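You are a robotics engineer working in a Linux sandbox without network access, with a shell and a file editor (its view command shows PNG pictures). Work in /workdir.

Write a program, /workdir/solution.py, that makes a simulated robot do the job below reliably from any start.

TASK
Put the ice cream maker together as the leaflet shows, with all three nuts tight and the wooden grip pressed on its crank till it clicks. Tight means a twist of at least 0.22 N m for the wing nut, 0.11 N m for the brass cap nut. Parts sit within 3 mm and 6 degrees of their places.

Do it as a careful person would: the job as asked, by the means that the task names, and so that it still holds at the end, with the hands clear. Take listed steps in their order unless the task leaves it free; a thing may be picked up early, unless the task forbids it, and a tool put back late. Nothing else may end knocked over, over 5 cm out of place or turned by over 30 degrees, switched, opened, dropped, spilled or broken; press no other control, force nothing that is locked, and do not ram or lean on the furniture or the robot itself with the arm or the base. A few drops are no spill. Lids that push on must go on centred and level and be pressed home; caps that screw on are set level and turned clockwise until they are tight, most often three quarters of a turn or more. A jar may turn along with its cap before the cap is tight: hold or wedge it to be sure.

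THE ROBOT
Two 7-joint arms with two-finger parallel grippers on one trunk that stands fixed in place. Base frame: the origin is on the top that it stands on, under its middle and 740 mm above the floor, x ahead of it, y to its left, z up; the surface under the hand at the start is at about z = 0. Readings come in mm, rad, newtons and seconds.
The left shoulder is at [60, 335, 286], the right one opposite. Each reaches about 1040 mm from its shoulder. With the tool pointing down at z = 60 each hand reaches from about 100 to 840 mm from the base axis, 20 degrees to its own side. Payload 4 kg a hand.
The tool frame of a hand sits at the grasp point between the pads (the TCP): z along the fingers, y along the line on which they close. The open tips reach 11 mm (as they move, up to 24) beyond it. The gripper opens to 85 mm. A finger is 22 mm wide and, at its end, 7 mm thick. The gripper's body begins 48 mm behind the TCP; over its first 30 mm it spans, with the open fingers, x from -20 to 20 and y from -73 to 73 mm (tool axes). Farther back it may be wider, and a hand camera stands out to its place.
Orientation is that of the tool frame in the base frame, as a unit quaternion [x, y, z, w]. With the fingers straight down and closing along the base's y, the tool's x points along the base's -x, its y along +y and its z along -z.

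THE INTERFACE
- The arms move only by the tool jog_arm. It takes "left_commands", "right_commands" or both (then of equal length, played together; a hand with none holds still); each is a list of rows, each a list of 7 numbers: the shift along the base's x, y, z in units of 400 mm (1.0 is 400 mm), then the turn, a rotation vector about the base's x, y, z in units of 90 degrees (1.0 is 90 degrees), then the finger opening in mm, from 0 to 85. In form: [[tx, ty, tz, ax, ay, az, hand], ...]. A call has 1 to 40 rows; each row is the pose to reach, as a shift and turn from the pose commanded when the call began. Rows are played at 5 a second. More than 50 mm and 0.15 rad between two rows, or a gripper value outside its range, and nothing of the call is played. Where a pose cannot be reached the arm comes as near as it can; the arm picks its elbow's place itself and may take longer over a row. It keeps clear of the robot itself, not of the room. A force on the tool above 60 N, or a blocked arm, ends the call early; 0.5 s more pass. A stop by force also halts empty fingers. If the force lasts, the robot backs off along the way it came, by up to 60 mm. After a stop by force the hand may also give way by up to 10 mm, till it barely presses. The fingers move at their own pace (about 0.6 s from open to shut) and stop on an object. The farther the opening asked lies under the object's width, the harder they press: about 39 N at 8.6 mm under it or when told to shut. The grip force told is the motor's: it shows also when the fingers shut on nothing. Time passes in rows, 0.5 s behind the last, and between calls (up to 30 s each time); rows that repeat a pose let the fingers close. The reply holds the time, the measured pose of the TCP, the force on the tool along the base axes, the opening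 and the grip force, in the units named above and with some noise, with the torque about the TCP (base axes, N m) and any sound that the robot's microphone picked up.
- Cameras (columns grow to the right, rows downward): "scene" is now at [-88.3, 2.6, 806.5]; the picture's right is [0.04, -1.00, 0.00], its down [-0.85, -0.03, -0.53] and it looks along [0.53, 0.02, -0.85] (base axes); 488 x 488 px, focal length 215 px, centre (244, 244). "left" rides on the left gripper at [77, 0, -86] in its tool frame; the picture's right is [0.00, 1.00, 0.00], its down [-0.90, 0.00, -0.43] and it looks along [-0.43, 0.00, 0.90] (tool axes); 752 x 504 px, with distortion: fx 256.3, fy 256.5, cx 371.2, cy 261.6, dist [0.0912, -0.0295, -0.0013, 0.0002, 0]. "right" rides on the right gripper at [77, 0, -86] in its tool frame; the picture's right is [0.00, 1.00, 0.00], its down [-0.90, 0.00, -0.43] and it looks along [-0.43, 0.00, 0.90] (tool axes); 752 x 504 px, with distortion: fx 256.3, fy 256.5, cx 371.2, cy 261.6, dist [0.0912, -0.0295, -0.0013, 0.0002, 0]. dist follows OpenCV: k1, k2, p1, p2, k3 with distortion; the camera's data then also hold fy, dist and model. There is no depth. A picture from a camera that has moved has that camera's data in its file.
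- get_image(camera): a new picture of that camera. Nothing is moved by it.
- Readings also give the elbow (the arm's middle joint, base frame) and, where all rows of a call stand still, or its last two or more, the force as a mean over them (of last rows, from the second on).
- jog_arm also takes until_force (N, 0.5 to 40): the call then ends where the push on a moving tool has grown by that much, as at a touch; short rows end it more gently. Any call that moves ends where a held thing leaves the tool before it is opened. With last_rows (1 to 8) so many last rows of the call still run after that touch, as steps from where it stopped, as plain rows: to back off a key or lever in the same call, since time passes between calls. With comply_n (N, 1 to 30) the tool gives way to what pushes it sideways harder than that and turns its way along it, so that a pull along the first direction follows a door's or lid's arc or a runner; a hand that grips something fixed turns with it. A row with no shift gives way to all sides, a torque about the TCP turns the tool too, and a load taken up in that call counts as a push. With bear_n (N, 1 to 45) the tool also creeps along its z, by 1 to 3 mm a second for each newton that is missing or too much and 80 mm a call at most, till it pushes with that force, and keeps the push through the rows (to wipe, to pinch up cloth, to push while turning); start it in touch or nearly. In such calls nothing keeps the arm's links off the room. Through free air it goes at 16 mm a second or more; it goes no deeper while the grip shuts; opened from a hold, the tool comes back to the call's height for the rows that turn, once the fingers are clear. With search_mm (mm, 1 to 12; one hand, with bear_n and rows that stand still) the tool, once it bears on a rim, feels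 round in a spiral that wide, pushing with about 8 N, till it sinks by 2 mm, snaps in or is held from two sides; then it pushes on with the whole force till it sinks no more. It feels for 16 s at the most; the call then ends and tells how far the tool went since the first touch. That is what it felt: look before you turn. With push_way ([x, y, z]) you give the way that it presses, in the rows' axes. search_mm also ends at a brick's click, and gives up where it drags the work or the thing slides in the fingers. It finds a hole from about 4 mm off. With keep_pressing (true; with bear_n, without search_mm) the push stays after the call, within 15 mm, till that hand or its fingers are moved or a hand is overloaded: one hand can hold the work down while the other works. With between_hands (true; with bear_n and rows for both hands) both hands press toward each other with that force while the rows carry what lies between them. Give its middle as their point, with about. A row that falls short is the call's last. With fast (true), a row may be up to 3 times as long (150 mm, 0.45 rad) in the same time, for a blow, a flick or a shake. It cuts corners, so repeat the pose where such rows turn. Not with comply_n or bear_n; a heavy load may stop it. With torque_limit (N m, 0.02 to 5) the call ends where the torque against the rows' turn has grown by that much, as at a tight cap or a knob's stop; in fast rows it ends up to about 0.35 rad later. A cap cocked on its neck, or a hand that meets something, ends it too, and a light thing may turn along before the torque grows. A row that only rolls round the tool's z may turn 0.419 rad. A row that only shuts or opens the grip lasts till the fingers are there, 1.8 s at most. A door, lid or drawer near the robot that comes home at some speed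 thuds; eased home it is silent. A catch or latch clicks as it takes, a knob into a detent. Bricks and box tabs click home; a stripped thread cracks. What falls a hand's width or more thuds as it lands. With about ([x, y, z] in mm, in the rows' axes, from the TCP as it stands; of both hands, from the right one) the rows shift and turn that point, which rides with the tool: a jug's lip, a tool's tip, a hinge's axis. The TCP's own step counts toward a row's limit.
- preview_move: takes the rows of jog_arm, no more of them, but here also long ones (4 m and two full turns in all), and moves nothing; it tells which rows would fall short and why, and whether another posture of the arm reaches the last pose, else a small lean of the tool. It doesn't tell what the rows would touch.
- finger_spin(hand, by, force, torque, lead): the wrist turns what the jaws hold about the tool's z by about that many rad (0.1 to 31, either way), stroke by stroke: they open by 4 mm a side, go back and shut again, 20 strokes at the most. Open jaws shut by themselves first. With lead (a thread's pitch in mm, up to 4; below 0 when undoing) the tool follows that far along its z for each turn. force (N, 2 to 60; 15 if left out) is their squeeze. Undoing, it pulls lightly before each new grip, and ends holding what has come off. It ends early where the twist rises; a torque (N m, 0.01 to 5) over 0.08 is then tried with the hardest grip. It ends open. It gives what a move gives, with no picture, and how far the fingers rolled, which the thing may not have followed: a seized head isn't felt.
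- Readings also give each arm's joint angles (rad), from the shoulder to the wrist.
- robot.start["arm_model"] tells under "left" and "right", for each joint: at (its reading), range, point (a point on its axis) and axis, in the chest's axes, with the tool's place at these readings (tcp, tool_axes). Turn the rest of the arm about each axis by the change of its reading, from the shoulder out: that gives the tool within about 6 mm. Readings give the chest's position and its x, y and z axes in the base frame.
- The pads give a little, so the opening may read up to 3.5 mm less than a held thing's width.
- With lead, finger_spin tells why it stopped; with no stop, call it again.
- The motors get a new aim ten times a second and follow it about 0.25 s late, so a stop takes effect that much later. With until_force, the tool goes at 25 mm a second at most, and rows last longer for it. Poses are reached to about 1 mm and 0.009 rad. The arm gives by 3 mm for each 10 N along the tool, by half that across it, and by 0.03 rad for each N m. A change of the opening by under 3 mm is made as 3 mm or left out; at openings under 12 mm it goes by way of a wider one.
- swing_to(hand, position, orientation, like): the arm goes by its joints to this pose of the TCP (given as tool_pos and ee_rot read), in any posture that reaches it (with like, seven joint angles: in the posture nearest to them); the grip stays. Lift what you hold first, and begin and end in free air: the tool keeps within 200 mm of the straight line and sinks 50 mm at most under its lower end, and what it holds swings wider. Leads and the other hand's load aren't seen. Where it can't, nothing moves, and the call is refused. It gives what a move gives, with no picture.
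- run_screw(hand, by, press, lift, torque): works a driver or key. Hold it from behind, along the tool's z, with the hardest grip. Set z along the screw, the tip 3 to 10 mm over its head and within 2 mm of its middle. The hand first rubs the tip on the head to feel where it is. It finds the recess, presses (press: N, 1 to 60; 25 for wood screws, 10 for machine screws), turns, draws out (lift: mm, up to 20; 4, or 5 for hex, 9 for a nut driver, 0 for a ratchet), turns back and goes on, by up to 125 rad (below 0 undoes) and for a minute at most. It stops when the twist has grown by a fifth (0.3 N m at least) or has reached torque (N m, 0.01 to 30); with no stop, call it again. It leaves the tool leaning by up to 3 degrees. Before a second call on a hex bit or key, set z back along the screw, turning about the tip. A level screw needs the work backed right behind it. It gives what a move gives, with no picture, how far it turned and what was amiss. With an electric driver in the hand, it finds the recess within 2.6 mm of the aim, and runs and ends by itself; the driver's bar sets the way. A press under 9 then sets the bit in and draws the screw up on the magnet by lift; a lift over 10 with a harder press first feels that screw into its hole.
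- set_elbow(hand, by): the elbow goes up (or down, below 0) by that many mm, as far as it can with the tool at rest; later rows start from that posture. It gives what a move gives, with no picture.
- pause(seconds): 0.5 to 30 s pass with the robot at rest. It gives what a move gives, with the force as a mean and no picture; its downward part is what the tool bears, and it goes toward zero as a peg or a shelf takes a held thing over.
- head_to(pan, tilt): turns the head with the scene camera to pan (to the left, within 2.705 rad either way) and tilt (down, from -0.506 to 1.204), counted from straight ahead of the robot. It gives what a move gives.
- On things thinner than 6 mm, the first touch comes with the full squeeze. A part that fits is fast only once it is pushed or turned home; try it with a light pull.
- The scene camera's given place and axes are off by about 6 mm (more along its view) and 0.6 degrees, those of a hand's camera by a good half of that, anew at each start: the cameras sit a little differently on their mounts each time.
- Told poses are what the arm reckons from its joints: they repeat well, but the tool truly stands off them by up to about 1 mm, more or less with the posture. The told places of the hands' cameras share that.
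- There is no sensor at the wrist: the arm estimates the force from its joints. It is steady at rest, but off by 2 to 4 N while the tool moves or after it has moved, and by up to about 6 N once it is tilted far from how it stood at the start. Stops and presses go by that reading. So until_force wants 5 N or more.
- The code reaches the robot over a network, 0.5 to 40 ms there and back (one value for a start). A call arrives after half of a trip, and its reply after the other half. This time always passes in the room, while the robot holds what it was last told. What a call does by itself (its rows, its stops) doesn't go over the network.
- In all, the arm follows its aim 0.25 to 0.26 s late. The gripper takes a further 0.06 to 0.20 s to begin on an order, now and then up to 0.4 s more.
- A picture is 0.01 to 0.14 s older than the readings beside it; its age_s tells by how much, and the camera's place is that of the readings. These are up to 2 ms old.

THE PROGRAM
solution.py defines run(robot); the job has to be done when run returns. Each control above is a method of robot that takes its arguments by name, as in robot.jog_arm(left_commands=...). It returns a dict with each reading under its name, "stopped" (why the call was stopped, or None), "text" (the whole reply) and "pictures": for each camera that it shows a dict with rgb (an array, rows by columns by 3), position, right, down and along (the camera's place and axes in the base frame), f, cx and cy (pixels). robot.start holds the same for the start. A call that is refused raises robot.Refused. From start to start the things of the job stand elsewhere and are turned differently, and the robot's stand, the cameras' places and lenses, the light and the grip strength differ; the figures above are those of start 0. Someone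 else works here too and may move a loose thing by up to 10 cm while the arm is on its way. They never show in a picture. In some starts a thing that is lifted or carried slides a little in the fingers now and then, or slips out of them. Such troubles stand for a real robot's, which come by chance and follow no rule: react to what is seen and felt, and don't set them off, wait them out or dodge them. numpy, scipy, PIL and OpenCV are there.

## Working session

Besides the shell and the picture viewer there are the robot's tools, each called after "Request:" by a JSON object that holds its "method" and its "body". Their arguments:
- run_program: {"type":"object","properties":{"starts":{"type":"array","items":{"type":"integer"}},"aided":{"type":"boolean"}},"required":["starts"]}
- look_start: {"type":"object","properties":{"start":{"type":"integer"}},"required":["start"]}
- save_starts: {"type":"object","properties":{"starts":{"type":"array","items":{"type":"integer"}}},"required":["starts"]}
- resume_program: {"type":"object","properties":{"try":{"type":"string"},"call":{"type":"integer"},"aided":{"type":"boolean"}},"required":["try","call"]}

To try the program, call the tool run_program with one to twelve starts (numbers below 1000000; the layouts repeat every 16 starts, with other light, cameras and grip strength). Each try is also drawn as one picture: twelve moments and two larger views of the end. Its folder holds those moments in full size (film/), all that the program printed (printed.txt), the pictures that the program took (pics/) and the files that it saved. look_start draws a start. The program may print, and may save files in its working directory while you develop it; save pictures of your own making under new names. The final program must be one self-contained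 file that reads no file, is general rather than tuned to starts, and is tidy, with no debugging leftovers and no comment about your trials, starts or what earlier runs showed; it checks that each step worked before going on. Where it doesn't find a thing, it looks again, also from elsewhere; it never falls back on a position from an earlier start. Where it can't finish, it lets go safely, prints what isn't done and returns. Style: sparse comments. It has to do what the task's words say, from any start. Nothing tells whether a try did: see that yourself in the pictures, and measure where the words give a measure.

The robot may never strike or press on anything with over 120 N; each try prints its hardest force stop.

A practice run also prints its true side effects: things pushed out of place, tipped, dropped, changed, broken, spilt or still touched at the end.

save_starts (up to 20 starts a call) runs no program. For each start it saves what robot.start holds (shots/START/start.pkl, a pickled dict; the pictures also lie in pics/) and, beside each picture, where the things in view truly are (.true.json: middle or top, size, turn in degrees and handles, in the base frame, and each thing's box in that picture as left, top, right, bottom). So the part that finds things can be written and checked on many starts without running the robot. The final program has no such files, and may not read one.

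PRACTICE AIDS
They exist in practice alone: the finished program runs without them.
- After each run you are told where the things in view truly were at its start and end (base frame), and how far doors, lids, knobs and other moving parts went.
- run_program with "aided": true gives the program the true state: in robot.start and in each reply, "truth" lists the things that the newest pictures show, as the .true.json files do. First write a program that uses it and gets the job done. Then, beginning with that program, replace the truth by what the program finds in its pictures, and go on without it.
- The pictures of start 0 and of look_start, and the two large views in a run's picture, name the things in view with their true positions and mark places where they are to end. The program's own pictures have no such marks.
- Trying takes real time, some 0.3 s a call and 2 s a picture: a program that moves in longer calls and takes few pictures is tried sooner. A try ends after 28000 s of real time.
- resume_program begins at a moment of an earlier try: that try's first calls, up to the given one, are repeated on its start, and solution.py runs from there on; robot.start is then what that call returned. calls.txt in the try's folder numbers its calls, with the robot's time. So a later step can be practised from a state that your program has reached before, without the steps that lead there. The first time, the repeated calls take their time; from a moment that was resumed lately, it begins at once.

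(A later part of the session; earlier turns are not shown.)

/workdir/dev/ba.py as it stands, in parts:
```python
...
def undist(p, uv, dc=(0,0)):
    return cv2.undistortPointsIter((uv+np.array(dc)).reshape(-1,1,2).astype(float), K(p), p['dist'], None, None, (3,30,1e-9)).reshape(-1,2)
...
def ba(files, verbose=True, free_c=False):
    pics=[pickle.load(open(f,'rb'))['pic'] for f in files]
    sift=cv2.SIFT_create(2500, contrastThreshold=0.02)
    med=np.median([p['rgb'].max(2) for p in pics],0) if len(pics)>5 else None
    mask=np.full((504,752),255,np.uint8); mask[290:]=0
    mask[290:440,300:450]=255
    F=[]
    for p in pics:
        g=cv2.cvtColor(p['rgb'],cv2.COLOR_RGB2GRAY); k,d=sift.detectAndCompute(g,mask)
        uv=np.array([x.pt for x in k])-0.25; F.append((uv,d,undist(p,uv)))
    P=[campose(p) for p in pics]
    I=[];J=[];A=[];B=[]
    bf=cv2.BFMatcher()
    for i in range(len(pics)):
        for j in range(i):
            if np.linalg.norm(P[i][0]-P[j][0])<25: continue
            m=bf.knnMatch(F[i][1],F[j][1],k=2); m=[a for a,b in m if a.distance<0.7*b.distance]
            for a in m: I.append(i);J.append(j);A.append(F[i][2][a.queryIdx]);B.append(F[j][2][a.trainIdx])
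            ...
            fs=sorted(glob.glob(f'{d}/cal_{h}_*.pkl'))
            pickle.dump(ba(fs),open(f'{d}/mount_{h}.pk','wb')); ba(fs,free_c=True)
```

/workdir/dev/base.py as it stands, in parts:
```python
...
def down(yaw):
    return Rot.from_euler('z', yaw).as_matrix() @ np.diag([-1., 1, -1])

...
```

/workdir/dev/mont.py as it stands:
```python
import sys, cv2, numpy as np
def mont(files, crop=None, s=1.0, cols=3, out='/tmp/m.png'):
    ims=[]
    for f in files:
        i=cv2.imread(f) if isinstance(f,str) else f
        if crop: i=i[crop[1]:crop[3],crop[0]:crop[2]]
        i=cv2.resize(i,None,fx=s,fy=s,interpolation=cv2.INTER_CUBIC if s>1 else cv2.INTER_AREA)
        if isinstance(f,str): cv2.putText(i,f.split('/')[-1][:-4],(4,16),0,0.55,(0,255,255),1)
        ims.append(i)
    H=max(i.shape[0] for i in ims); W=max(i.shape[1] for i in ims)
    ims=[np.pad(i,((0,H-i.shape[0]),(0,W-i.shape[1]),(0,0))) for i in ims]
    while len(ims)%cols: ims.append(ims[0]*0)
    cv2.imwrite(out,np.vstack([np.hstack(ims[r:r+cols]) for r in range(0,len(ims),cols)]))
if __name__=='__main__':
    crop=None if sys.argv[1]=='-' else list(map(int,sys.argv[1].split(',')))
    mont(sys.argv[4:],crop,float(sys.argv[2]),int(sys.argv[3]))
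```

View /tmp/m.png

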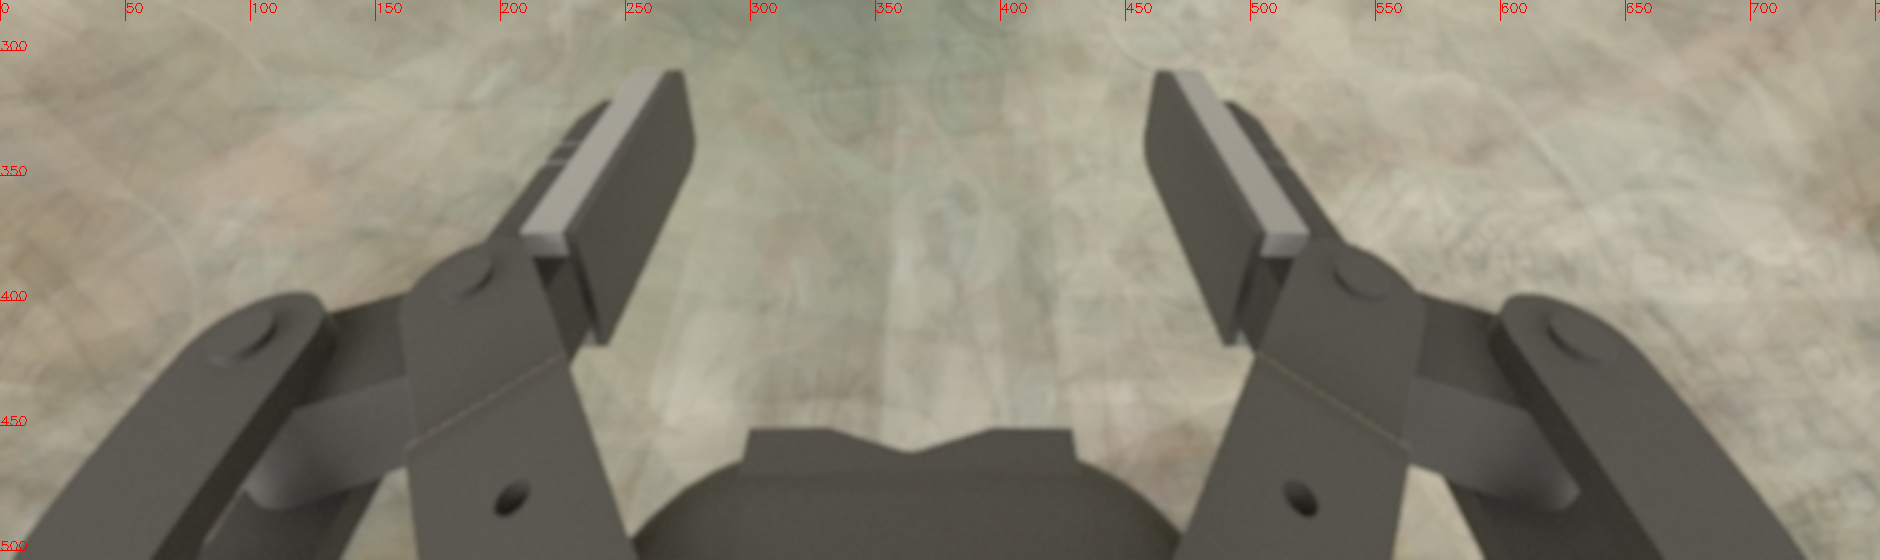

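```bash
cd /workdir; sed -i 's/uv=np.array(\[x.pt for x in k\])-0.25/uv=np.array([x.pt for x in k])+0.25/; s/; ba(fs,free_c=True)//' dev/ba.py; python3 dev/ba.py runs/005_start0 runs/005_start3 runs/005_start22
cat > dev/fingers.py <<'EOF'
import numpy as np, cv2, pickle, glob, sys
from scipy.spatial.transform import Rotation as Rot
from scipy.optimize import least_squares
from scipy.ndimage import map_coordinates
sys.path.insert(0,'/workdir/dev')
from ba import *
CAM_P=np.array([77.,0,-86.5]); a=np.arcsin(0.4297)
CAM_R=np.array([[0,1,0],[-np.cos(a),0,-np.sin(a)],[-np.sin(a),0,np.cos(a)]]).T
p0=pickle.load(open('/workdir/shots/0/start.pkl','rb'))['pictures']['left']
def proj(X,m):
    R=CAM_R@Rot.from_rotvec(m[3:6]).as_matrix(); c=(X-CAM_P-CAM_R@m[:3])@R
    x,y=c[:,0]/c[:,2],c[:,1]/c[:,2]; k1,k2,p1,p2,_=p0['dist']; r=x*x+y*y; g=1+k1*r+k2*r*r
    return np.c_[p0['f']*(x*g+2*p1*x*y+p2*(r+2*x*x))+p0['cx']-.5,p0['fy']*(y*g+p1*(r+2*y*y)+2*p2*x*y)+p0['cy']-.5]
def back(uv,m,x):
    d=np.r_[undist(p0,np.array(uv,float)+.5)[0],1]; R=CAM_R@Rot.from_rotvec(m[3:6]).as_matrix(); o=CAM_P+CAM_R@m[:3]; d=R@d
    return o+d*(x-o[0])/d[0]
m0=np.concatenate(pickle.load(open('/workdir/runs/005_start0/mount_left.pk','rb')))
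segs=[((273,312),10,(277,335),-9),((275,346),-11,(244,413),-11),((259,307.5),11,(270,307.5),11),((223,341),7,(198,372),7),((158,397),7,(136,403.5),7),((72,424),13.5,(25,480),13.5),((230,432),19,(249,485),19),((304,451),15,(328,451),15),((335,452),15,(358,459.5),15),((114,396.5),13.5,(122,396.5),13.5),((104,399),13.5,(84,412),13.5),((187,378),19,(169,389),19),((288,467),22,(266,483),22)]
S=np.array([[back(a,m0,xa),back(b,m0,xb)] for a,xa,b,xb in segs])
print(S.round(1).reshape(-1,6))
EOF
python3 dev/fingers.py
```

```text
runs/005_start0/cal_left_00.pkl 4558 6405 rms 0.31 t [ 1.568 -1.582 -0.772] rot deg [-0.147 -0.016 -0.065] c,f [ 0. -0. -0.] pose err [0.135 0.135 0.133 0.104 0.085 0.112]
runs/005_start0/cal_right_00.pkl 7419 9665 rms 0.27 t [-3.026  0.558  4.674] rot deg [-0.104  0.013  0.185] c,f [-0. -0. -0.] pose err [0.14  0.094 0.083 0.142 0.13  0.135]
runs/005_start3/cal_left_00.pkl 5472 7486 rms 0.28 t [ 0.021  2.694 -1.723] rot deg [-0.187  0.106 -0.361] c,f [ 0.  0. -0.] pose err [0.207 0.135 0.15  0.197 0.279 0.173]
runs/005_start3/cal_right_00.pkl 8138 10574 rms 0.27 t [-5.123 -0.526 -5.657] rot deg [-0.362 -0.044  0.149] c,f [-0. -0. -0.] pose err [0.176 0.107 0.218 0.261 0.179 0.109]
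runs/005_start22/cal_left_00.pkl 4100 6426 rms 0.30 t [ 2.451  1.491 -1.395] rot deg [ 0.137  0.191 -0.06 ] c,f [ 0. -0. -0.] pose err [0.092 0.094 0.11  0.078 0.085 0.102]
runs/005_start22/cal_right_00.pkl 7941 10206 rms 0.26 t [-3.158 -0.209  4.058] rot deg [-0.094 -0.2   -0.309] c,f [-0. -0. -0.] pose err [0.168 0.122 0.115 0.119 0.183 0.255]
[[ 10.  -40.9   5.7  -9.  -44.3  12.9]
 [-11.  -43.8   7.7 -11.  -43.5 -24.4]
 [ 11.  -47.4   7.7  11.  -42.7   7.6]
 [  7.  -55.3  -8.1   7.  -55.9 -22.4]
 [  7.  -62.1 -31.1   7.  -66.8 -33.1]
 [ 13.5 -71.8 -43.3  13.5 -70.1 -55.9]
 [ 19.  -29.5 -49.4  19.  -21.2 -59. ]
 [ 15.  -13.2 -51.3  15.   -7.9 -51.3]
 [ 15.   -6.3 -51.6  15.   -1.2 -53. ]
 [ 13.5 -68.1 -35.7  13.5 -66.  -35.8]
 [ 13.5 -70.1 -36.4  13.5 -71.8 -40.1]
 [ 19.  -48.  -35.   19.  -50.3 -38.2]
 [ 22.  -14.  -57.8  22.  -17.2 -60.1]]
```

```bash
cd /workdir; cat >> dev/fingers.py <<'EOF'
from scipy.sparse import lil_matrix
NP=[5,8,3,6,4,8,8,5,4,2,3,3,4]
def pts(S):
    X=[];D=[]
    for s,n in zip(S,NP):
        for t in np.linspace(0,1,n): X.append(s[0]+t*(s[1]-s[0])); D.append((s[1]-s[0])/np.linalg.norm(s[1]-s[0]))
    X=np.array(X);D=np.array(D); return np.r_[X,X*[1,-1,1]],np.r_[D,D*[1,-1,1]]
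X,D=pts(S)
ref=np.array([cv2.imread(f,0) for f in sorted(glob.glob('/workdir/runs/005_start0/cal_left_*.png'))]).mean(0)
def normals(X,D,m):
    u=proj(X,m); t=proj(X+D*.1,m)-u; t/=np.linalg.norm(t,axis=1)[:,None]; return u,t[:,::-1]*[1,-1]
u,n=normals(X,D,m0); smp=lambda g,u:map_coordinates(g,[u[...,1],u[...,0]],order=1,mode='nearest')
SG=np.sign(smp(ref,u+3*n)-smp(ref,u-3*n)); print(SG[:len(SG)//2])
def fit(g,m=None):
    g=g.astype(np.float32)
    if m is None:
        gb=cv2.GaussianBlur(np.sqrt(g),(0,0),1.5); _,n=normals(X,D,np.zeros(6)); n=n*SG[:,None]; best=-1e9
        u0=proj(X,np.zeros(6)); J=np.stack([proj(X,np.eye(6)[i])-u0 for i in range(3)])
        G=np.stack(np.meshgrid(*[np.arange(-9,9.1,1)]*3),-1).reshape(-1,3); u=u0+np.einsum('gi,inc->gnc',G,J)
        sc=np.clip(smp(gb,u+2.5*n)-smp(gb,u-2.5*n),-1,2).sum(1); m=np.r_[G[sc.argmax()],0,0,0]
    gs=cv2.GaussianBlur(g,(0,0),0.8); x=np.r_[m,0]
    for r in (6,3,2):
        u,n=normals(X,D,x); n=n*SG[:,None]; s=np.arange(-r-1,r+1.01,.25); t=n[:,::-1]*[1,-1]
        pr=sum(smp(gs,u[:,None]+s[None,:,None]*n[:,None]+k*t[:,None]) for k in (-1,0,1))/3
        d=pr[:,8:]-pr[:,:-8]; k=d.argmax(1); w=np.exp((d-d.max(1)[:,None])/(0.08*np.abs(d.max(1))[:,None]+1e-6)); off=(w*s[4:-4]).sum(1)/w.sum(1)
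        ok=(d.max(1)>12)&(k>0)&(k<d.shape[1]-1)&(u[:,1]<500); z=u+n*off[:,None]
        x=least_squares(lambda x:np.r_[(((proj(X,x)-z)*n).sum(1)+x[6])[ok]/.3,x[:3]/4,x[3:6]/.006,x[6]/.5],x,loss='cauchy',x_scale=[1,1,1,.01,.01,.01,1]).x
    e=((proj(X,x)-z)*n).sum(1)+x[6]
    return x,z,n,ok&(np.abs(e)<1.2),e
ims=[];known=[]
for d in ('005_start0','005_start3','005_start22'):
    for h in ('left','right'):
        ims.append(np.array([cv2.imread(f,0) for f in sorted(glob.glob(f'/workdir/runs/{d}/cal_{h}_*.png'))]).mean(0)); known.append(np.concatenate(pickle.load(open(f'/workdir/runs/{d}/mount_{h}.pk','rb'))))
for f in sorted(glob.glob('/workdir/shots/*/pics/000_[lr]*.png')): ims.append(cv2.imread(f,0))
ms=[None]*len(ims); S0=S.copy()
for it in range(3):
    O=[fit(g,m) for g,m in zip(ims,ms)]
    print('rms',np.mean([o[4][o[3]].std() for o in O]),'inl',np.mean([o[3].mean() for o in O]),min([o[3].mean() for o in O]))
    ns=S.size;N=len(ims)
    def res(v):
        X,_=pts(v[:ns].reshape(S.shape)); c=v[ns:].reshape(N,7); r=[]
        for i,(o,x) in enumerate(zip(O,c)):
            r+=[(((proj(X,x)-o[1])*o[2]).sum(1)+x[6])*o[3]/(.25 if i<6 else .35),[x[6]/.3]]
            r+=[(x[:3]-known[i][:3])/.3,(x[3:6]-known[i][3:])/.0007] if i<6 else [x[:3]/3,x[3:6]/.005]
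        return np.concatenate(r+[(v[:ns]-S0.ravel())/8])
    v=np.r_[S.ravel(),np.concatenate([o[0] for o in O])]; L=len(X)+7
    sp=lil_matrix((N*L+ns,len(v)),dtype=int); sp[:,:ns]=1
    for i in range(N): sp[i*L:(i+1)*L,ns+7*i:ns+7*i+7]=1
    for k in range(4):
        from scipy.optimize._numdiff import approx_derivative
        r=res(v); J=approx_derivative(res,v,sparsity=sp,method='2-point').toarray(); w=1/np.sqrt(1+(r/2)**2); J*=w[:,None]
        v=v-np.linalg.solve(J.T@J,J.T@(r*w))
    S=v[:ns].reshape(S.shape); X,D=pts(S); c=v[ns:].reshape(N,7); ms=[x[:6] for x in c]
print(S.round(2).reshape(-1,6)); print(c.mean(0),c.std(0))
for i in range(6):
    x=fit(ims[i])[0]; print(x[:3]-known[i][:3],np.degrees(x[3:6]-known[i][3:]),x[6])
for d,h in (('005_start0','left'),('005_start3','right'),('005_start22','left')):
    xs=np.array([fit(cv2.imread(f,0))[0] for f in sorted(glob.glob(f'/workdir/runs/{d}/cal_{h}_*.png'))]); print(xs.std(0)*[1,1,1,57,57,57,1])
pickle.dump((S,NP,SG),open('/workdir/dev/fing.pk','wb'))
EOF
time python3 dev/fingers.py | tail -32
```

```text
 [ 13.5 -68.1 -35.7  13.5 -66.  -35.8]
 [ 13.5 -70.1 -36.4  13.5 -71.8 -40.1]
 [ 19.  -48.  -35.   19.  -50.3 -38.2]
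 [ 22.  -14.  -57.8  22.  -17.2 -60.1]]
[ 1.  1.  1.  1.  1.  1.  1.  1.  1.  1.  1.  1.  1. -1.  1.  1. -1. -1. -1. -1. -1. -1. -1. -1. -1. -1. -1. -1. -1. -1. -1. -1. -1. -1.  1.  1.  1.  1.  1.  1.  1.  1.  1.  1.  1.  1.  1.  1.  1.
  1.  1.  1.  1. -1. -1. -1. -1. -1. -1. -1. -1. -1. -1.]
rms 0.3046997202969461 inl 0.7078754578754579 0.2698412698412698
rms 0.25626065277402 inl 0.510887260887261 0.4603174603174603
rms 0.3903804509343173 inl 0.48768823768823766 0.36507936507936506
[[  6.76 -39.4    3.   -12.5  -35.19  -5.47]
 [ -4.06 -39.45   8.43  -3.9  -39.28 -34.02]
 [ 14.67 -44.9    2.52  14.52 -35.21   2.69]
 [ 12.69 -51.14 -13.73  12.46 -51.87  -5.13]
 [  7.   -62.08 -31.15  14.62 -70.92 -42.93]
 [ 17.42 -67.55 -47.    17.44 -66.9  -52.71]
 [ 18.82 -19.51 -61.16  19.69 -14.3  -67.31]
 [ 15.   -13.24 -51.28  14.76  -7.94 -51.77]
 [ 14.99 -11.24 -50.11  14.62  -4.35 -51.75]
 [ 13.5  -68.12 -35.72  13.64 -65.99 -35.58]
 [ 22.69 -58.49 -38.77  17.76 -66.33 -39.28]
 [ 19.   -47.98 -34.97  17.77 -52.3  -31.84]
 [ 20.43 -25.69 -65.42  16.   -24.12 -60.66]]
[-0.319 -0.069 -0.237 -0.     0.    -0.001 -0.016] [2.291 1.925 4.144 0.003 0.005 0.004 0.114]
[0.03  0.519 0.449] [ 0.156 -0.047  0.007] -0.28307375307328847
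[ 0.292  0.057 -0.405] [0.102 0.052 0.037] -0.024077401214325358
[ 0.287 -0.089 -0.244] [-0.094 -0.108  0.04 ] -0.020335874233480326
[-0.183 -0.066  0.007] [0.107 0.159 0.08 ] 0.017305922609690064
[-0.154  0.029  0.138] [ 0.054 -0.039  0.005] 0.08644732967740136
[0.106 0.245 0.024] [ 0.079  0.014 -0.068] 0.04869218378054251
[0.593 0.64  0.92  0.24  0.14  0.13  0.645]
[0.43  0.237 0.616 0.196 0.44  0.102 0.44 ]
[1.026 0.753 0.776 0.145 0.41  0.246 0.822]
real	0m19.569s
user	0m20.505s
sys	0m0.864s
```

```bash
cd /workdir; python3 - <<'EOF'
s=open('dev/fingers.py').read()
s=s.replace("print(SG[:len(SG)//2])","SG=np.concatenate([np.full(len(c),np.sign(c.sum())) for c in np.split(SG,np.cumsum(NP+NP)[:-1])])")
s=s.replace("return np.concatenate(r+[(v[:ns]-S0.ravel())/8])","return np.concatenate(r+[prior(v[:ns].reshape(S.shape))])")
s=s.replace("ms=[None]*len(ims)","""def prior(S):
    u=proj(S.reshape(-1,3),m0).reshape(-1,2,2); u0=proj(S0.reshape(-1,3),m0).reshape(-1,2,2); t=u0[:,1]-u0[:,0]; t/=np.linalg.norm(t,axis=1)[:,None]
    dx=S[...,0]-S0[...,0]
    return np.r_[(((u-u0)*t[:,None]).sum(2)/.1).ravel(),(((u-u0)*(t[:,::-1]*[1,-1])[:,None]).sum(2)/2).ravel(),dx.sum(1)/10,(dx[:,0]-dx[:,1])/1]
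ms=[None]*len(ims)""").replace("for it in range(3)","for it in range(4)").replace("O=[fit(g,m) for","O=[fit(g,None) for")
open('dev/fingers.py','w').write(s)
EOF
time python3 dev/fingers.py | tail -27
```

```text
rms 0.3040285725354651 inl 0.7144892144892144 0.29365079365079366
rms 0.27313660399848055 inl 0.8784086284086283 0.6984126984126984
rms 0.2416614684811136 inl 0.8927553927553927 0.746031746031746
rms 0.24699128103799467 inl 0.901098901098901 0.746031746031746
[[ 12.3  -39.09   2.76   0.15 -39.05   2.61]
 [ -3.3  -39.05  -0.86  -3.22 -38.94 -30.06]
 [ 15.51 -43.99   1.09  15.35 -39.71   1.31]
 [ 12.9  -51.28 -14.07  13.01 -51.3  -27.59]
 [ 12.92 -56.57 -35.97  12.97 -61.01 -37.64]
 [ 17.6  -67.53 -45.8   17.51 -66.1  -57.62]
 [ 22.03 -27.91 -51.24  22.18 -20.04 -60.44]
 [ 15.87 -13.05 -51.74  15.88  -7.8  -51.74]
 [ 15.87  -6.22 -52.    15.81  -1.1  -53.34]
 [ 17.54 -63.61 -39.09  17.47 -61.85 -38.89]
 [ 17.47 -65.41 -39.7   17.6  -67.5  -42.83]
 [ 17.3  -49.16 -33.71  20.72 -48.68 -39.74]
 [ 14.58 -16.13 -53.89  13.68 -20.22 -55.99]]
[-0.292 -0.052 -0.228 -0.001  0.    -0.001 -0.002] [2.265 1.922 4.097 0.003 0.004 0.004 0.107]
[-0.088  0.452  0.479] [ 0.043 -0.009 -0.021] -0.21327619282375435
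[ 0.435  0.037 -0.414] [ 0.011 -0.013  0.049] 0.0644500618960093
[ 0.038 -0.041 -0.201] [-0.022 -0.009 -0.002] -0.025142147387088868
[ 0.084 -0.204  0.106] [-0.016  0.021  0.077] 0.06337737470040099
[-0.193  0.036  0.176] [ 0.037 -0.013  0.017] 0.0837385544000932
[0.118 0.239 0.006] [ 0.001  0.04  -0.042] 0.09110918483721477
[0.048 0.066 0.027 0.048 0.023 0.025 0.04 ]
[0.041 0.051 0.026 0.039 0.018 0.014 0.026]
[0.053 0.029 0.01  0.022 0.026 0.016 0.013]
real	0m34.481s
user	0m34.923s
sys	0m1.891s
```

```bash
cd /workdir; python3 - <<'EOF'
s=open('dev/fingers.py').read()
s=s.replace("dx.sum(1)/10,(dx[:,0]-dx[:,1])/1]","dx.sum(1)/10,(dx[:,0]-dx[:,1])/1,(S[:2,:,1].ravel()+42.6)/.05]").replace("N*L+ns,","N*L+ns+4,").replace("else [x[:3]/3,x[3:6]/.005]","else [x[:3]/30,x[3:6]/.005]")
open('dev/fingers.py','w').write(s)
EOF
time python3 dev/fingers.py | tail -25
```

```text
rms 0.24210753057124584 inl 0.8933658933658933 0.746031746031746
rms 0.24417010821847202 inl 0.9000814000814 0.746031746031746
[[  6.4  -42.61  10.72  -6.9  -42.6   10.62]
 [-10.53 -42.6    6.67 -10.65 -42.58 -24.95]
 [ 10.04 -48.03   8.91   9.88 -43.36   9.13]
 [  7.14 -55.96  -7.69   7.25 -55.97 -22.4 ]
 [  7.15 -61.75 -31.46   7.2  -66.58 -33.27]
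 [ 12.25 -73.7  -42.18  12.15 -72.15 -55.05]
 [ 17.1  -30.41 -48.15  17.26 -21.86 -58.16]
 [ 10.35 -14.35 -48.63  10.4   -8.62 -48.66]
 [ 10.37  -6.88 -48.9   10.31  -1.3  -50.37]
 [ 12.2  -69.4  -34.84  12.13 -67.47 -34.63]
 [ 12.11 -71.4  -35.52  12.25 -73.67 -38.92]
 [ 11.84 -53.77 -28.92  16.04 -52.84 -35.87]
 [  8.91 -17.7  -51.     7.99 -22.11 -53.34]]
[-0.319 -0.095 -0.356 -0.001  0.    -0.001  0.   ] [2.472 2.1   4.472 0.003 0.004 0.004 0.107]
[0.046 0.302 0.351] [ 0.034 -0.009 -0.021] -0.21067230686210897
[ 0.197  0.054 -0.132] [ 0.011 -0.012  0.049] 0.06426781953107992
[ 0.043  0.154 -0.478] [-0.03  -0.008 -0.002] -0.023247603571996633
[-0.377 -0.31  -0.507] [-0.018  0.022  0.079] 0.06454550004387419
[ 0.012  0.139 -0.042] [ 0.037 -0.012  0.017] 0.08484454081239254
[-0.161  0.203  0.273] [-0.002  0.041 -0.042] 0.09140057976543604
[0.054 0.072 0.029 0.047 0.024 0.025 0.04 ]
[0.044 0.057 0.028 0.039 0.018 0.014 0.026]
[0.059 0.031 0.011 0.022 0.026 0.016 0.014]
real	0m36.443s
user	0m36.799s
sys	0m2.007s
```

```bash
cd /workdir; mkdir -p src; python3 - <<'EOF'
import pickle,numpy as np,glob
from scipy.spatial.transform import Rotation as Rot
np.set_printoptions(precision=3,suppress=True,linewidth=200)
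S,NP,SG=pickle.load(open('dev/fing.pk','rb'))
k=0
for s,n in zip(S,NP):
    a,b=(s[0],s[1]) if SG[k]>0 else (s[1],s[0]); k+=n
    print('    ('+', '.join('%.2f'%v for v in np.r_[a,b])+', %d),'%n)
for h in ('left','right'):
  for d in ('005_start0','005_start3'):
    o=[]
    for f in sorted(glob.glob(f'runs/{d}/cal_{h}*.pkl')):
        z=pickle.load(open(f,'rb')); p=z['pic']; r=z['read']; R=Rot.from_quat(r[h+'_ee_rot']).as_matrix()
        o.append(np.r_[R.T@(p['position']-r[h+'_tool_pos']),R.T@p['along']*100,(R.T@p['right'])[0]*100])
    print(h,np.mean(o,0),np.std(o,0))
EOF
```

```text
    (6.40, -42.61, 10.72, -6.90, -42.60, 10.62, 5),
    (-10.53, -42.60, 6.67, -10.65, -42.58, -24.95, 8),
    (10.04, -48.03, 8.91, 9.88, -43.36, 9.13, 3),
    (7.25, -55.97, -22.40, 7.14, -55.96, -7.69, 6),
    (7.20, -66.58, -33.27, 7.15, -61.75, -31.46, 4),
    (12.15, -72.15, -55.05, 12.25, -73.70, -42.18, 8),
    (17.10, -30.41, -48.15, 17.26, -21.86, -58.16, 8),
    (10.35, -14.35, -48.63, 10.40, -8.62, -48.66, 5),
    (10.37, -6.88, -48.90, 10.31, -1.30, -50.37, 4),
    (12.20, -69.40, -34.84, 12.13, -67.47, -34.63, 2),
    (12.25, -73.67, -38.92, 12.11, -71.40, -35.52, 3),
    (16.04, -52.84, -35.87, 11.84, -53.77, -28.92, 3),
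    (7.99, -22.11, -53.34, 8.91, -17.70, -51.00, 4),
left [ 76.82    0.071 -86.512 -43.052  -0.08   90.257   0.011] [0.134 0.218 0.136 0.102 0.124 0.049 0.062]
left [ 76.735  -0.006 -86.553 -43.105  -0.015  90.234  -0.106] [0.157 0.301 0.164 0.094 0.089 0.047 0.065]
right [ 76.588  -0.228 -86.901 -43.075   0.006  90.249  -0.014] [0.437 0.451 0.194 0.095 0.112 0.043 0.066]
right [ 76.839  -0.316 -87.019 -43.05    0.028  90.26   -0.117] [0.463 0.401 0.168 0.105 0.115 0.049 0.053]
```

```bash
cd /workdir; cat > src/a_math.py <<'EOF'
"""Puts the ice cream maker together: can, dasher, lid, frame, wing nuts, crank, cap nut, grip.

Lengths are mm and angles rad. A pose is a 4 x 4 matrix in the base frame.
"""
import itertools

import cv2
import numpy as np
from scipy.ndimage import map_coordinates
from scipy.optimize import least_squares
from scipy.spatial import ConvexHull
from scipy.spatial.transform import Rotation

EX, EY, EZ = np.eye(3)
DEG = np.pi / 180
HANDS = ("left", "right")


class Trouble(Exception):
    """A step did not work."""


# ---------------------------------------------------------------- poses

def norm(v):
    return np.linalg.norm(v, axis=-1)


def unit(v):
    v = np.asarray(v, float)
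    return v / np.maximum(norm(v), 1e-12)[..., None]


def wrap(angle, period=2 * np.pi):
    return (angle + period / 2) % period - period / 2


def heading(v):
    return np.arctan2(v[1], v[0])


def level(angle):
    return np.array([np.cos(angle), np.sin(angle), 0.0])


def between(a, b):
    return np.arccos(np.clip(unit(a) @ unit(b), -1, 1))


def turn(rotvec):
    return Rotation.from_rotvec(rotvec).as_matrix()


def rotvec_of(R):
    return Rotation.from_matrix(R[:3, :3]).as_rotvec()


def pose(p=(0, 0, 0), R=None):
    T = np.eye(4)
    T[:3, 3] = p
    if R is not None:
        T[:3, :3] = R[:3, :3]
    return T


def upright(p, yaw=0.0):
    return pose(p, turn(yaw * EZ))


def axes(z, x):
    """The rotation with this z axis and its x axis nearest to x."""
    z = unit(z)
    y = unit(np.cross(z, x))
    return np.stack([np.cross(y, z), y, z], axis=-1)


def inverse(T):
    return pose(-T[:3, :3].T @ T[:3, 3], T[:3, :3].T)


def apply(T, X):
    return np.asarray(X, float) @ T[:3, :3].T + T[:3, 3]


def shifted(T, d):
    return pose(T[:3, 3] + d, T)


def turned(T, rotvec, about):
    R = turn(rotvec)
    return pose(about + R @ (T[:3, 3] - about), R @ T[:3, :3])


def gap(A, B):
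    """Distance and angle between two poses."""
    return norm(A[:3, 3] - B[:3, 3]), norm(rotvec_of(A[:3, :3] @ B[:3, :3].T))


def tool_down(p, yaw=0.0, lean=0.0, side=0.0):
    """The tool pointing down with its camera looking towards yaw; lean lowers the camera."""
    return pose(p, turn(yaw * EZ) @ np.diag([-1.0, 1, -1]) @ turn(-lean * EY) @ turn(side * EX))


def grid(*ranges):
    return np.stack(np.meshgrid(*ranges, indexing="ij"), -1).reshape(-1, len(ranges))

EOF
cat > src/b_shape.py <<'EOF'

# ---------------------------------------------------------------- shapes

def ring(radius, z, sides=32, at=(0, 0)):
    a = np.arange(sides) * 2 * np.pi / sides
    r = radius * (1 + (np.pi / sides) ** 2 / 3)
    return np.c_[at[0] + r * np.cos(a), at[1] + r * np.sin(a), np.full(sides, z)]


def lathe(*profile, sides=32, at=(0, 0)):
    return np.concatenate([ring(r, z, sides, at) for r, z in profile])


def box(x0, x1, y0, y1, z0, z1):
    return grid([x0, x1], [y0, y1], [z0, z1]).astype(float)


class Shape:
    """A union of convex solids, with outlines drawn on faces that look up (marks) or down."""

    def __init__(self, solids, marks=(), undersides=()):
        self.solids = solids
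        self.points = np.concatenate(solids)
        self.planes, edges = [], []
        for solid in solids:
            hull = ConvexHull(solid)
            normals = hull.equations[:, :3]
            self.planes.append(np.unique(hull.equations.round(5), axis=0))
            for i, (corners, others) in enumerate(zip(hull.simplices, hull.neighbors)):
                for k, j in enumerate(others):
                    if j > i and normals[i] @ normals[j] < 0.9999:
                        a, b = solid[np.delete(corners, k)]
                        edges.append([a, b, normals[i], normals[j]])
        for loops, facing in ((marks, EZ), (undersides, -EZ)):
            for loop in loops:
                edges += [[a, b, facing, 0 * EZ] for a, b in zip(loop, np.roll(loop, 1, 0))]
        self.a, self.b, self.n1, self.n2 = np.array(edges).transpose(1, 0, 2)
        self.sharp = np.sum(self.n1 * self.n2, 1) < 0.6

    def hides(self, X, eye, shrink=0.3):
        """Which of the points lie behind or within a solid, seen from eye."""
        hidden = np.zeros(len(X), bool)
        for planes in self.planes:
            here = X @ planes[:, :3].T + planes[:, 3] + shrink
            slope = (planes[:, :3] @ eye + planes[:, 3] + shrink) - here
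            t = -here / np.where(np.abs(slope) < 1e-9, 1e-9, slope)
            enter = np.where(slope < 0, t, 0).max(1)
            leave = np.where(slope >= 0, t, 1).min(1)
            hidden |= np.maximum(enter, 0) < np.minimum(leave, 1)
        return hidden

    def outline(self, eye, step):
        """Points about step apart on the edges that show from eye, and their directions."""
        sight = unit(eye - (self.a + self.b) / 2)
        f1, f2 = np.sum(sight * self.n1, 1), np.sum(sight * self.n2, 1)
        shown = np.flatnonzero((f1 * f2 < 0) | self.sharp & (np.maximum(f1, f2) > 0.1))
        along = self.b[shown] - self.a[shown]
        length = norm(np.cross(along, sight[shown]))
        ends = np.cumsum(length)
        if len(ends) == 0 or ends[-1] < step:
            return np.zeros((0, 3)), np.zeros((0, 3))
        s = np.arange(step / 2, ends[-1], step)
        k = np.searchsorted(ends, s)
        X = self.b[shown][k] - along[k] * ((ends[k] - s) / length[k])[:, None]
        free = ~self.hides(X, eye)
        return X[free], unit(along[k][free])


def tip_reach(width):
    """How far the finger tips stand out beyond the TCP at this opening."""
    return np.sqrt(57.15 ** 2 - (width / 2 - 4.9) ** 2) - 32.2


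def gripper_shape(width):
    y, z = width / 2, tip_reach(width)
    half = [box(-11, 11, y, y + 7.5, z - 38, z),
            box(-8, 8, y + 6, y + 14, z - 46, z - 14),
            np.r_[box(-19, 19, y, y + 13, z - 52, z - 39), box(-19, 19, 6, 20, -84, -74)],
            np.r_[box(-14, 14, y + 10, y + 32, z - 58, z - 43), box(-14, 14, 20, 30 + y, -92, -80)]]
    return Shape(half + [s * [1, -1, 1] for s in half]
                 + [box(-11, 11, -16, 16, -90, -48), box(-30, 30, -40, 40, -100, -58)])

EOF
cat > src/c_view.py <<'EOF'

# ---------------------------------------------------------------- pictures

NOMINAL_MOUNT = pose([77, 0, -86.5], axes([-0.4297, 0, 0.903], EY))

# Straight stretches of one open finger's outline, in the tool frame: from, to, points on it.
FINGER_EDGES = (
    (6.40, -42.61, 10.72, -6.90, -42.60, 10.62, 5),
    (-10.53, -42.60, 6.67, -10.65, -42.58, -24.95, 8),
    (10.04, -48.03, 8.91, 9.88, -43.36, 9.13, 3),
    (7.25, -55.97, -22.40, 7.14, -55.96, -7.69, 6),
    (7.20, -66.58, -33.27, 7.15, -61.75, -31.46, 4),
    (12.15, -72.15, -55.05, 12.25, -73.70, -42.18, 8),
    (17.10, -30.41, -48.15, 17.26, -21.86, -58.16, 8),
    (10.35, -14.35, -48.63, 10.40, -8.62, -48.66, 5),
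    (10.37, -6.88, -48.90, 10.31, -1.30, -50.37, 4),
    (12.20, -69.40, -34.84, 12.13, -67.47, -34.63, 2),
    (12.25, -73.67, -38.92, 12.11, -71.40, -35.52, 3),
    (16.04, -52.84, -35.87, 11.84, -53.77, -28.92, 3),
    (7.99, -22.11, -53.34, 8.91, -17.70, -51.00, 4),
)


def sample(image, uv):
    return map_coordinates(image, [uv[..., 1], uv[..., 0]], order=1, mode="nearest")


def told_camera(picture):
    return pose(picture["position"], axes(picture["along"], picture["right"]))


class View:
    """A picture with its camera's pose; for a hand camera also the tool's pose and opening."""

    def __init__(self, picture, camera, tool=None, width=85.0):
        self.picture, self.camera, self.tool, self.width = picture, camera, tool, width
        self.eye = camera[:3, 3]
        self.rgb = picture["rgb"]
        self.size = np.array(self.rgb.shape[1::-1])
        self.f = np.array([picture["f"], picture.get("fy", picture["f"])])
        self.centre = np.array([picture["cx"], picture["cy"]]) - 0.5
        self.dist = np.array(picture.get("dist", np.zeros(5)), float)
        self.gripper = None if tool is None else gripper_shape(width)
        self.cache = {}

    def project(self, X, camera=None):
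        camera = self.camera if camera is None else camera
        c = (X - camera[:3, 3]) @ camera[:3, :3]
        depth = np.maximum(c[..., 2], 1e-3)
        x, y = np.clip(c[..., 0] / depth, -1.8, 1.8), np.clip(c[..., 1] / depth, -1.4, 1.4)
        k1, k2, p1, p2 = self.dist[:4]
        r = x * x + y * y
        g = 1 + k1 * r + k2 * np.minimum(r, 3.2) ** 2
        return self.centre + self.f * np.stack([x * g + 2 * p1 * x * y + p2 * (r + 2 * x * x),
                                                y * g + p1 * (r + 2 * y * y) + 2 * p2 * x * y], -1)

    def rays(self, uv):
        d = (np.asarray(uv, float).reshape(-1, 1, 2) - self.centre) / self.f
        d = cv2.undistortPointsIter(d, np.eye(3), self.dist, None, None, (3, 30, 1e-7))[:, 0]
        return unit(np.c_[d, np.ones(len(d))] @ self.camera[:3, :3].T)

    def on_plane(self, uv, z):
        d = self.rays(uv)
        return self.eye + d * ((z - self.eye[2]) / np.minimum(d[:, 2], -1e-3))[:, None]

    def inside(self, uv, border=4):
        return np.all((uv > border) & (uv < self.size - 1 - border), -1)

    def shows(self, X, others=()):
        """Which points are in the picture and not hidden by the gripper or by other things."""
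        free = self.inside(self.project(X)) & ((X - self.eye) @ self.camera[:3, 2] > 15)
        blockers = list(others) if self.tool is None else [(self.gripper, self.tool), *others]
        for shape, T in blockers:
            back = inverse(T)
            free[free] = ~shape.hides(apply(back, X[free]), apply(back, self.eye), -0.4)
        return free

    def tensor(self, blur):
        """Products of the colour gradients, with changes of hue counted more than of light."""
        if blur not in self.cache:
            c = np.log(cv2.GaussianBlur(self.rgb.astype(np.float32), (0, 0), blur) + 25)
            grey = c.mean(2, keepdims=True)
            c = np.dstack([grey, 1.6 * (c - grey)])
            gx, gy = (cv2.Sobel(c, -1, i, 1 - i) * (np.hypot(blur, 1) / 8) for i in (1, 0))
            self.cache[blur] = np.dstack([(a * b).sum(2) for a, b in ((gx, gx), (gx, gy), (gy, gy))])
        return self.cache[blur]

    def edge(self, uv, n, blur=0.7):
        """Strength of an edge that crosses the normals n at the pixels uv."""
        flat = uv.reshape(-1, uv.shape[-2], 2).astype(np.float32)
        J = cv2.remap(self.tensor(blur), flat, None, cv2.INTER_LINEAR).reshape(*uv.shape[:-1], 3)
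        x, y = n[..., 0], n[..., 1]
        across = J[..., 0] * x * x + 2 * J[..., 1] * x * y + J[..., 2] * y * y
        return np.sqrt(np.maximum(across - 1.5 * (J[..., 0] + J[..., 2] - across), 0))

    def contour(self, shape, T, others=(), step=3.0):
        """The shape's visible edge points (base frame), their pixels and normals there."""
        eye = apply(inverse(T), self.eye)
        X, along = shape.outline(eye, step * norm(eye - shape.points.mean(0)) / self.f[0])
        X, along = apply(T, X), along @ T[:3, :3].T
        free = self.shows(X, others)
        X, along = X[free], along[free]
        uv = self.project(X)
        return X, uv, unit(self.project(X + 0.1 * along) - uv)[:, ::-1] * [1, -1]


def finger_mount(views):
    """Where a hand camera sits in the tool frame, from the outline of its open fingers."""
    ends = np.array(FINGER_EDGES)
    X = np.concatenate([np.linspace(e[:3], e[3:6], int(e[6])) for e in ends])
    along = np.repeat(unit(ends[:, 3:6] - ends[:, :3]), ends[:, 6].astype(int), 0)
    X, along = np.r_[X, X * [1, -1, 1]], np.r_[along, along * [-1, 1, -1]]
    grey = np.mean([cv2.cvtColor(v.rgb, cv2.COLOR_RGB2GRAY) for v in views], 0, dtype=np.float32)

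    def mount(x):
        return NOMINAL_MOUNT @ pose(x[:3], turn(x[3:6]))

    def pixels(x, points=X):
        return views[0].project(points, mount(x))

    x = np.zeros(7)
    n = unit(pixels(x, X + 0.1 * along) - pixels(x))[:, ::-1] * [1, -1]
    shifts = grid(*[np.arange(-10.0, 10.1)] * 3)
    uv = views[0].project(X - (shifts @ NOMINAL_MOUNT[:3, :3].T)[:, None], NOMINAL_MOUNT)
    soft = cv2.GaussianBlur(np.sqrt(grey), (0, 0), 1.5)
    contrast = np.clip(sample(soft, uv + 2.5 * n) - sample(soft, uv - 2.5 * n), -1, 2)
    x[:3] = shifts[contrast.sum(1).argmax()]
    grey = cv2.GaussianBlur(grey, (0, 0), 0.8)
    for reach in (6, 3, 2):
        uv, s = pixels(x), np.arange(-reach - 1, reach + 1.01, 0.25)
        line = uv[:, None] + s[:, None] * n[:, None]
        profile = sum(sample(grey, line + k * (n[:, ::-1] * [1, -1])[:, None]) for k in (-1, 0, 1)) / 3
        rise = profile[:, 8:] - profile[:, :-8]
        top = rise.max(1, keepdims=True)
        weight = np.exp((rise - top) / (0.08 * np.abs(top) + 1e-6))
        found = uv + n * (weight @ s[4:-4] / weight.sum(1))[:, None]
        good = (top[:, 0] > np.maximum(12, rise[:, [0, -1]].max(1))) & views[0].inside(uv)

        def misses(y):
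            across = (np.sum((pixels(y) - found) * n, 1) + y[6])[good]
            return np.r_[across / 0.3, y[:3] / 4, y[3:6] / 0.006, y[6] / 0.5]

        x = least_squares(misses, x, loss="cauchy", x_scale=[1, 1, 1, 0.01, 0.01, 0.01, 1]).x
    return mount(x)


# ---------------------------------------------------------------- fitting shapes to pictures

EDGE = 0.02


def moved_by(T, x):
    return pose(T[:3, 3] + x[:3], turn(x[3:6]) @ T[:3, :3])


def support(shape, T, views, others=()):
    """The share of the shape's visible outline that lies on edges of the pictures."""
    hits = []
    for view in views:
        X, uv, n = view.contour(shape, T, others)
        if len(X):
            line = uv[:, None] + np.array([-3.0, -0.7, 0, 0.7, 3])[:, None] * n[:, None]
            e = view.edge(line, n[:, None])
            peak = e[:, 1:4].max(1)
            hits.append(np.clip((peak - e[:, [0, 4]].min(1)) / EDGE, 0, 1))
    hits = np.concatenate(hits) if hits else []
    return float(np.sum(hits) / (len(hits) + 8))


def refine(shape, T, views, prior, others=(), reaches=(6, 4, 3, 2, 1.5)):
    """Moves the pose till the shape's outline lies on the pictures' edges.

    prior(T) gives residuals, in standard deviations, for what else is known of the pose.
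    """
    for reach in reaches:
        seen = []
        s = np.arange(-reach - 0.5, reach + 0.51, 0.5)
        for view in views:
            X, uv, n = view.contour(shape, T, others)
            if len(X) < 4:
                continue
            line = uv[:, None] + s[:, None] * n[:, None]
            side = (n[:, ::-1] * [1, -1])[:, None]
            e = sum(view.edge(line + k * side, n[:, None]) for k in (-1.2, 0, 1.2)) / 3
            before, mid, after = e[:, :-2], e[:, 1:-1], e[:, 2:]
            peaks = (mid >= before) & (mid > after) & (mid > 0.35 * EDGE)
            value = peaks * mid / (mid + 2 * EDGE) * np.exp(-(s[1:-1] / reach) ** 2)
            k = (np.arange(len(X)), value.argmax(1))
            bend = np.minimum(before[k] - 2 * mid[k] + after[k], -1e-9)
            offset = s[1:-1][k[1]] + 0.25 * np.clip((before[k] - after[k]) / bend, -1, 1)
            weight = peaks[k] * np.minimum(mid[k] / (1.5 * EDGE), 1)
            seen.append((view, apply(inverse(T), X), uv + offset[:, None] * n, n, weight))
        if not seen:
            break
        weight = np.concatenate([item[4] for item in seen])

        def misses(x):
            U = moved_by(T, x)
            return np.concatenate([np.sum((v.project(apply(U, X)) - uv) * n, 1)
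                                   for v, X, uv, n, _ in seen] + [prior(U)])

        for _ in range(3):
            r = misses(np.zeros(6))
            steps = np.diag([0.05] * 3 + [5e-4] * 3)
            J = np.stack([(misses(d) - r) / d.max() for d in steps], 1)
            w = np.ones(len(r))
            w[:len(weight)] = 0.5 * weight / (1 + (r[:len(weight)] / (0.3 * reach)) ** 2)
            H = J.T @ (J * w[:, None]) + np.diag([0.02] * 3 + [20.0] * 3)
            T = moved_by(T, -np.linalg.solve(H, J.T @ (w * r)))
    return T


def slide(shape, T, views, shifts, others=(), blur=1.5):
    """The best of these shifts of the pose, and how well the outline meets edges there."""
    total, count = np.zeros(len(shifts)), 8
    for view in views:
        X, uv, n = view.contour(shape, T, others, step=4.0)
        if len(X):
            e = view.edge(view.project(X + shifts[:, None]), n, blur)
            total += (e / (e + 1.5 * EDGE)).sum(1)
            count += len(X)
    k = total.argmax()
    return total[k] / count, shifted(T, shifts[k])


def spread(radius, step, heights=(0.0,)):
    line = np.arange(-round(radius / step), round(radius / step) + 1) * step
    shifts = grid(line, line, heights)
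    return shifts[norm(shifts[:, :2]) <= radius + 0.1]


def near(T0, shift, angle):
    """A prior: within these deviations of T0, along and about the base axes."""
    return lambda T: np.r_[(T[:3, 3] - T0[:3, 3]) / shift, rotvec_of(T @ inverse(T0)) / angle]

EOF
cat > dev/lib.py <<'EOF'
import glob, pickle, json, sys, os, time
for _f in sorted(glob.glob('/workdir/src/*.py')):
    exec(compile(open(_f).read(), _f, 'exec'))
sys.path.insert(0, '/workdir/dev')
from mont import mont
np.set_printoptions(precision=2, suppress=True, linewidth=200)

def draw(view, items, crop=None, s=3, others=(), half=None, raw=False):
    if crop is None and half:
        c = view.project(apply(items[0][1], (items[0][0].points.max(0)+items[0][0].points.min(0))/2)); crop = [int(c[0]-half), int(c[1]-half), int(c[0]+half), int(c[1]+half)]
    if crop is None: crop = [0, 0, *view.size]
    M = np.array([[s, 0, -s*crop[0]+(s-1)/2], [0, s, -s*crop[1]+(s-1)/2]], float)
    im = cv2.warpAffine(view.rgb[..., ::-1], M, (int(s*(crop[2]-crop[0])), int(s*(crop[3]-crop[1]))), flags=cv2.INTER_CUBIC)
    if raw: return im
    for k, (shape, T) in enumerate(items):
        X, uv, n = view.contour(shape, T, others, step=max(1.0, 5/s))
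        for u in uv @ M[:, :2].T + M[:, 2]:
            cv2.circle(im, tuple((u*16).astype(int).tolist()), 14, [(255,255,0),(255,0,255),(0,255,255),(0,0,255)][k%4], -1, cv2.LINE_AA, 4)
    return im
EOF
cat > dev/t1.py <<'EOF'
from lib import *
for d,h in (('005_start0','left'),('005_start0','right'),('005_start3','right')):
    vs=[View(pickle.load(open(f,'rb'))['pic'],np.eye(4)) for f in sorted(glob.glob(f'/workdir/runs/{d}/cal_{h}_*.pkl'))]
    t=time.time(); M=inverse(NOMINAL_MOUNT)@finger_mount(vs[:3]); print(M[:3,3],rotvec_of(M)/DEG,time.time()-t)
EOF
cd dev; python3 t1.py
```

```text
[ 1.63 -1.31 -0.4 ] [-0.13 -0.04 -0.09] 0.19079208374023438
[-2.79  0.59  4.55] [-0.11 -0.02  0.24] 0.150559663772583
[-5.47 -0.79 -6.17] [-0.35 -0.04  0.23] 0.1189417839050293
```

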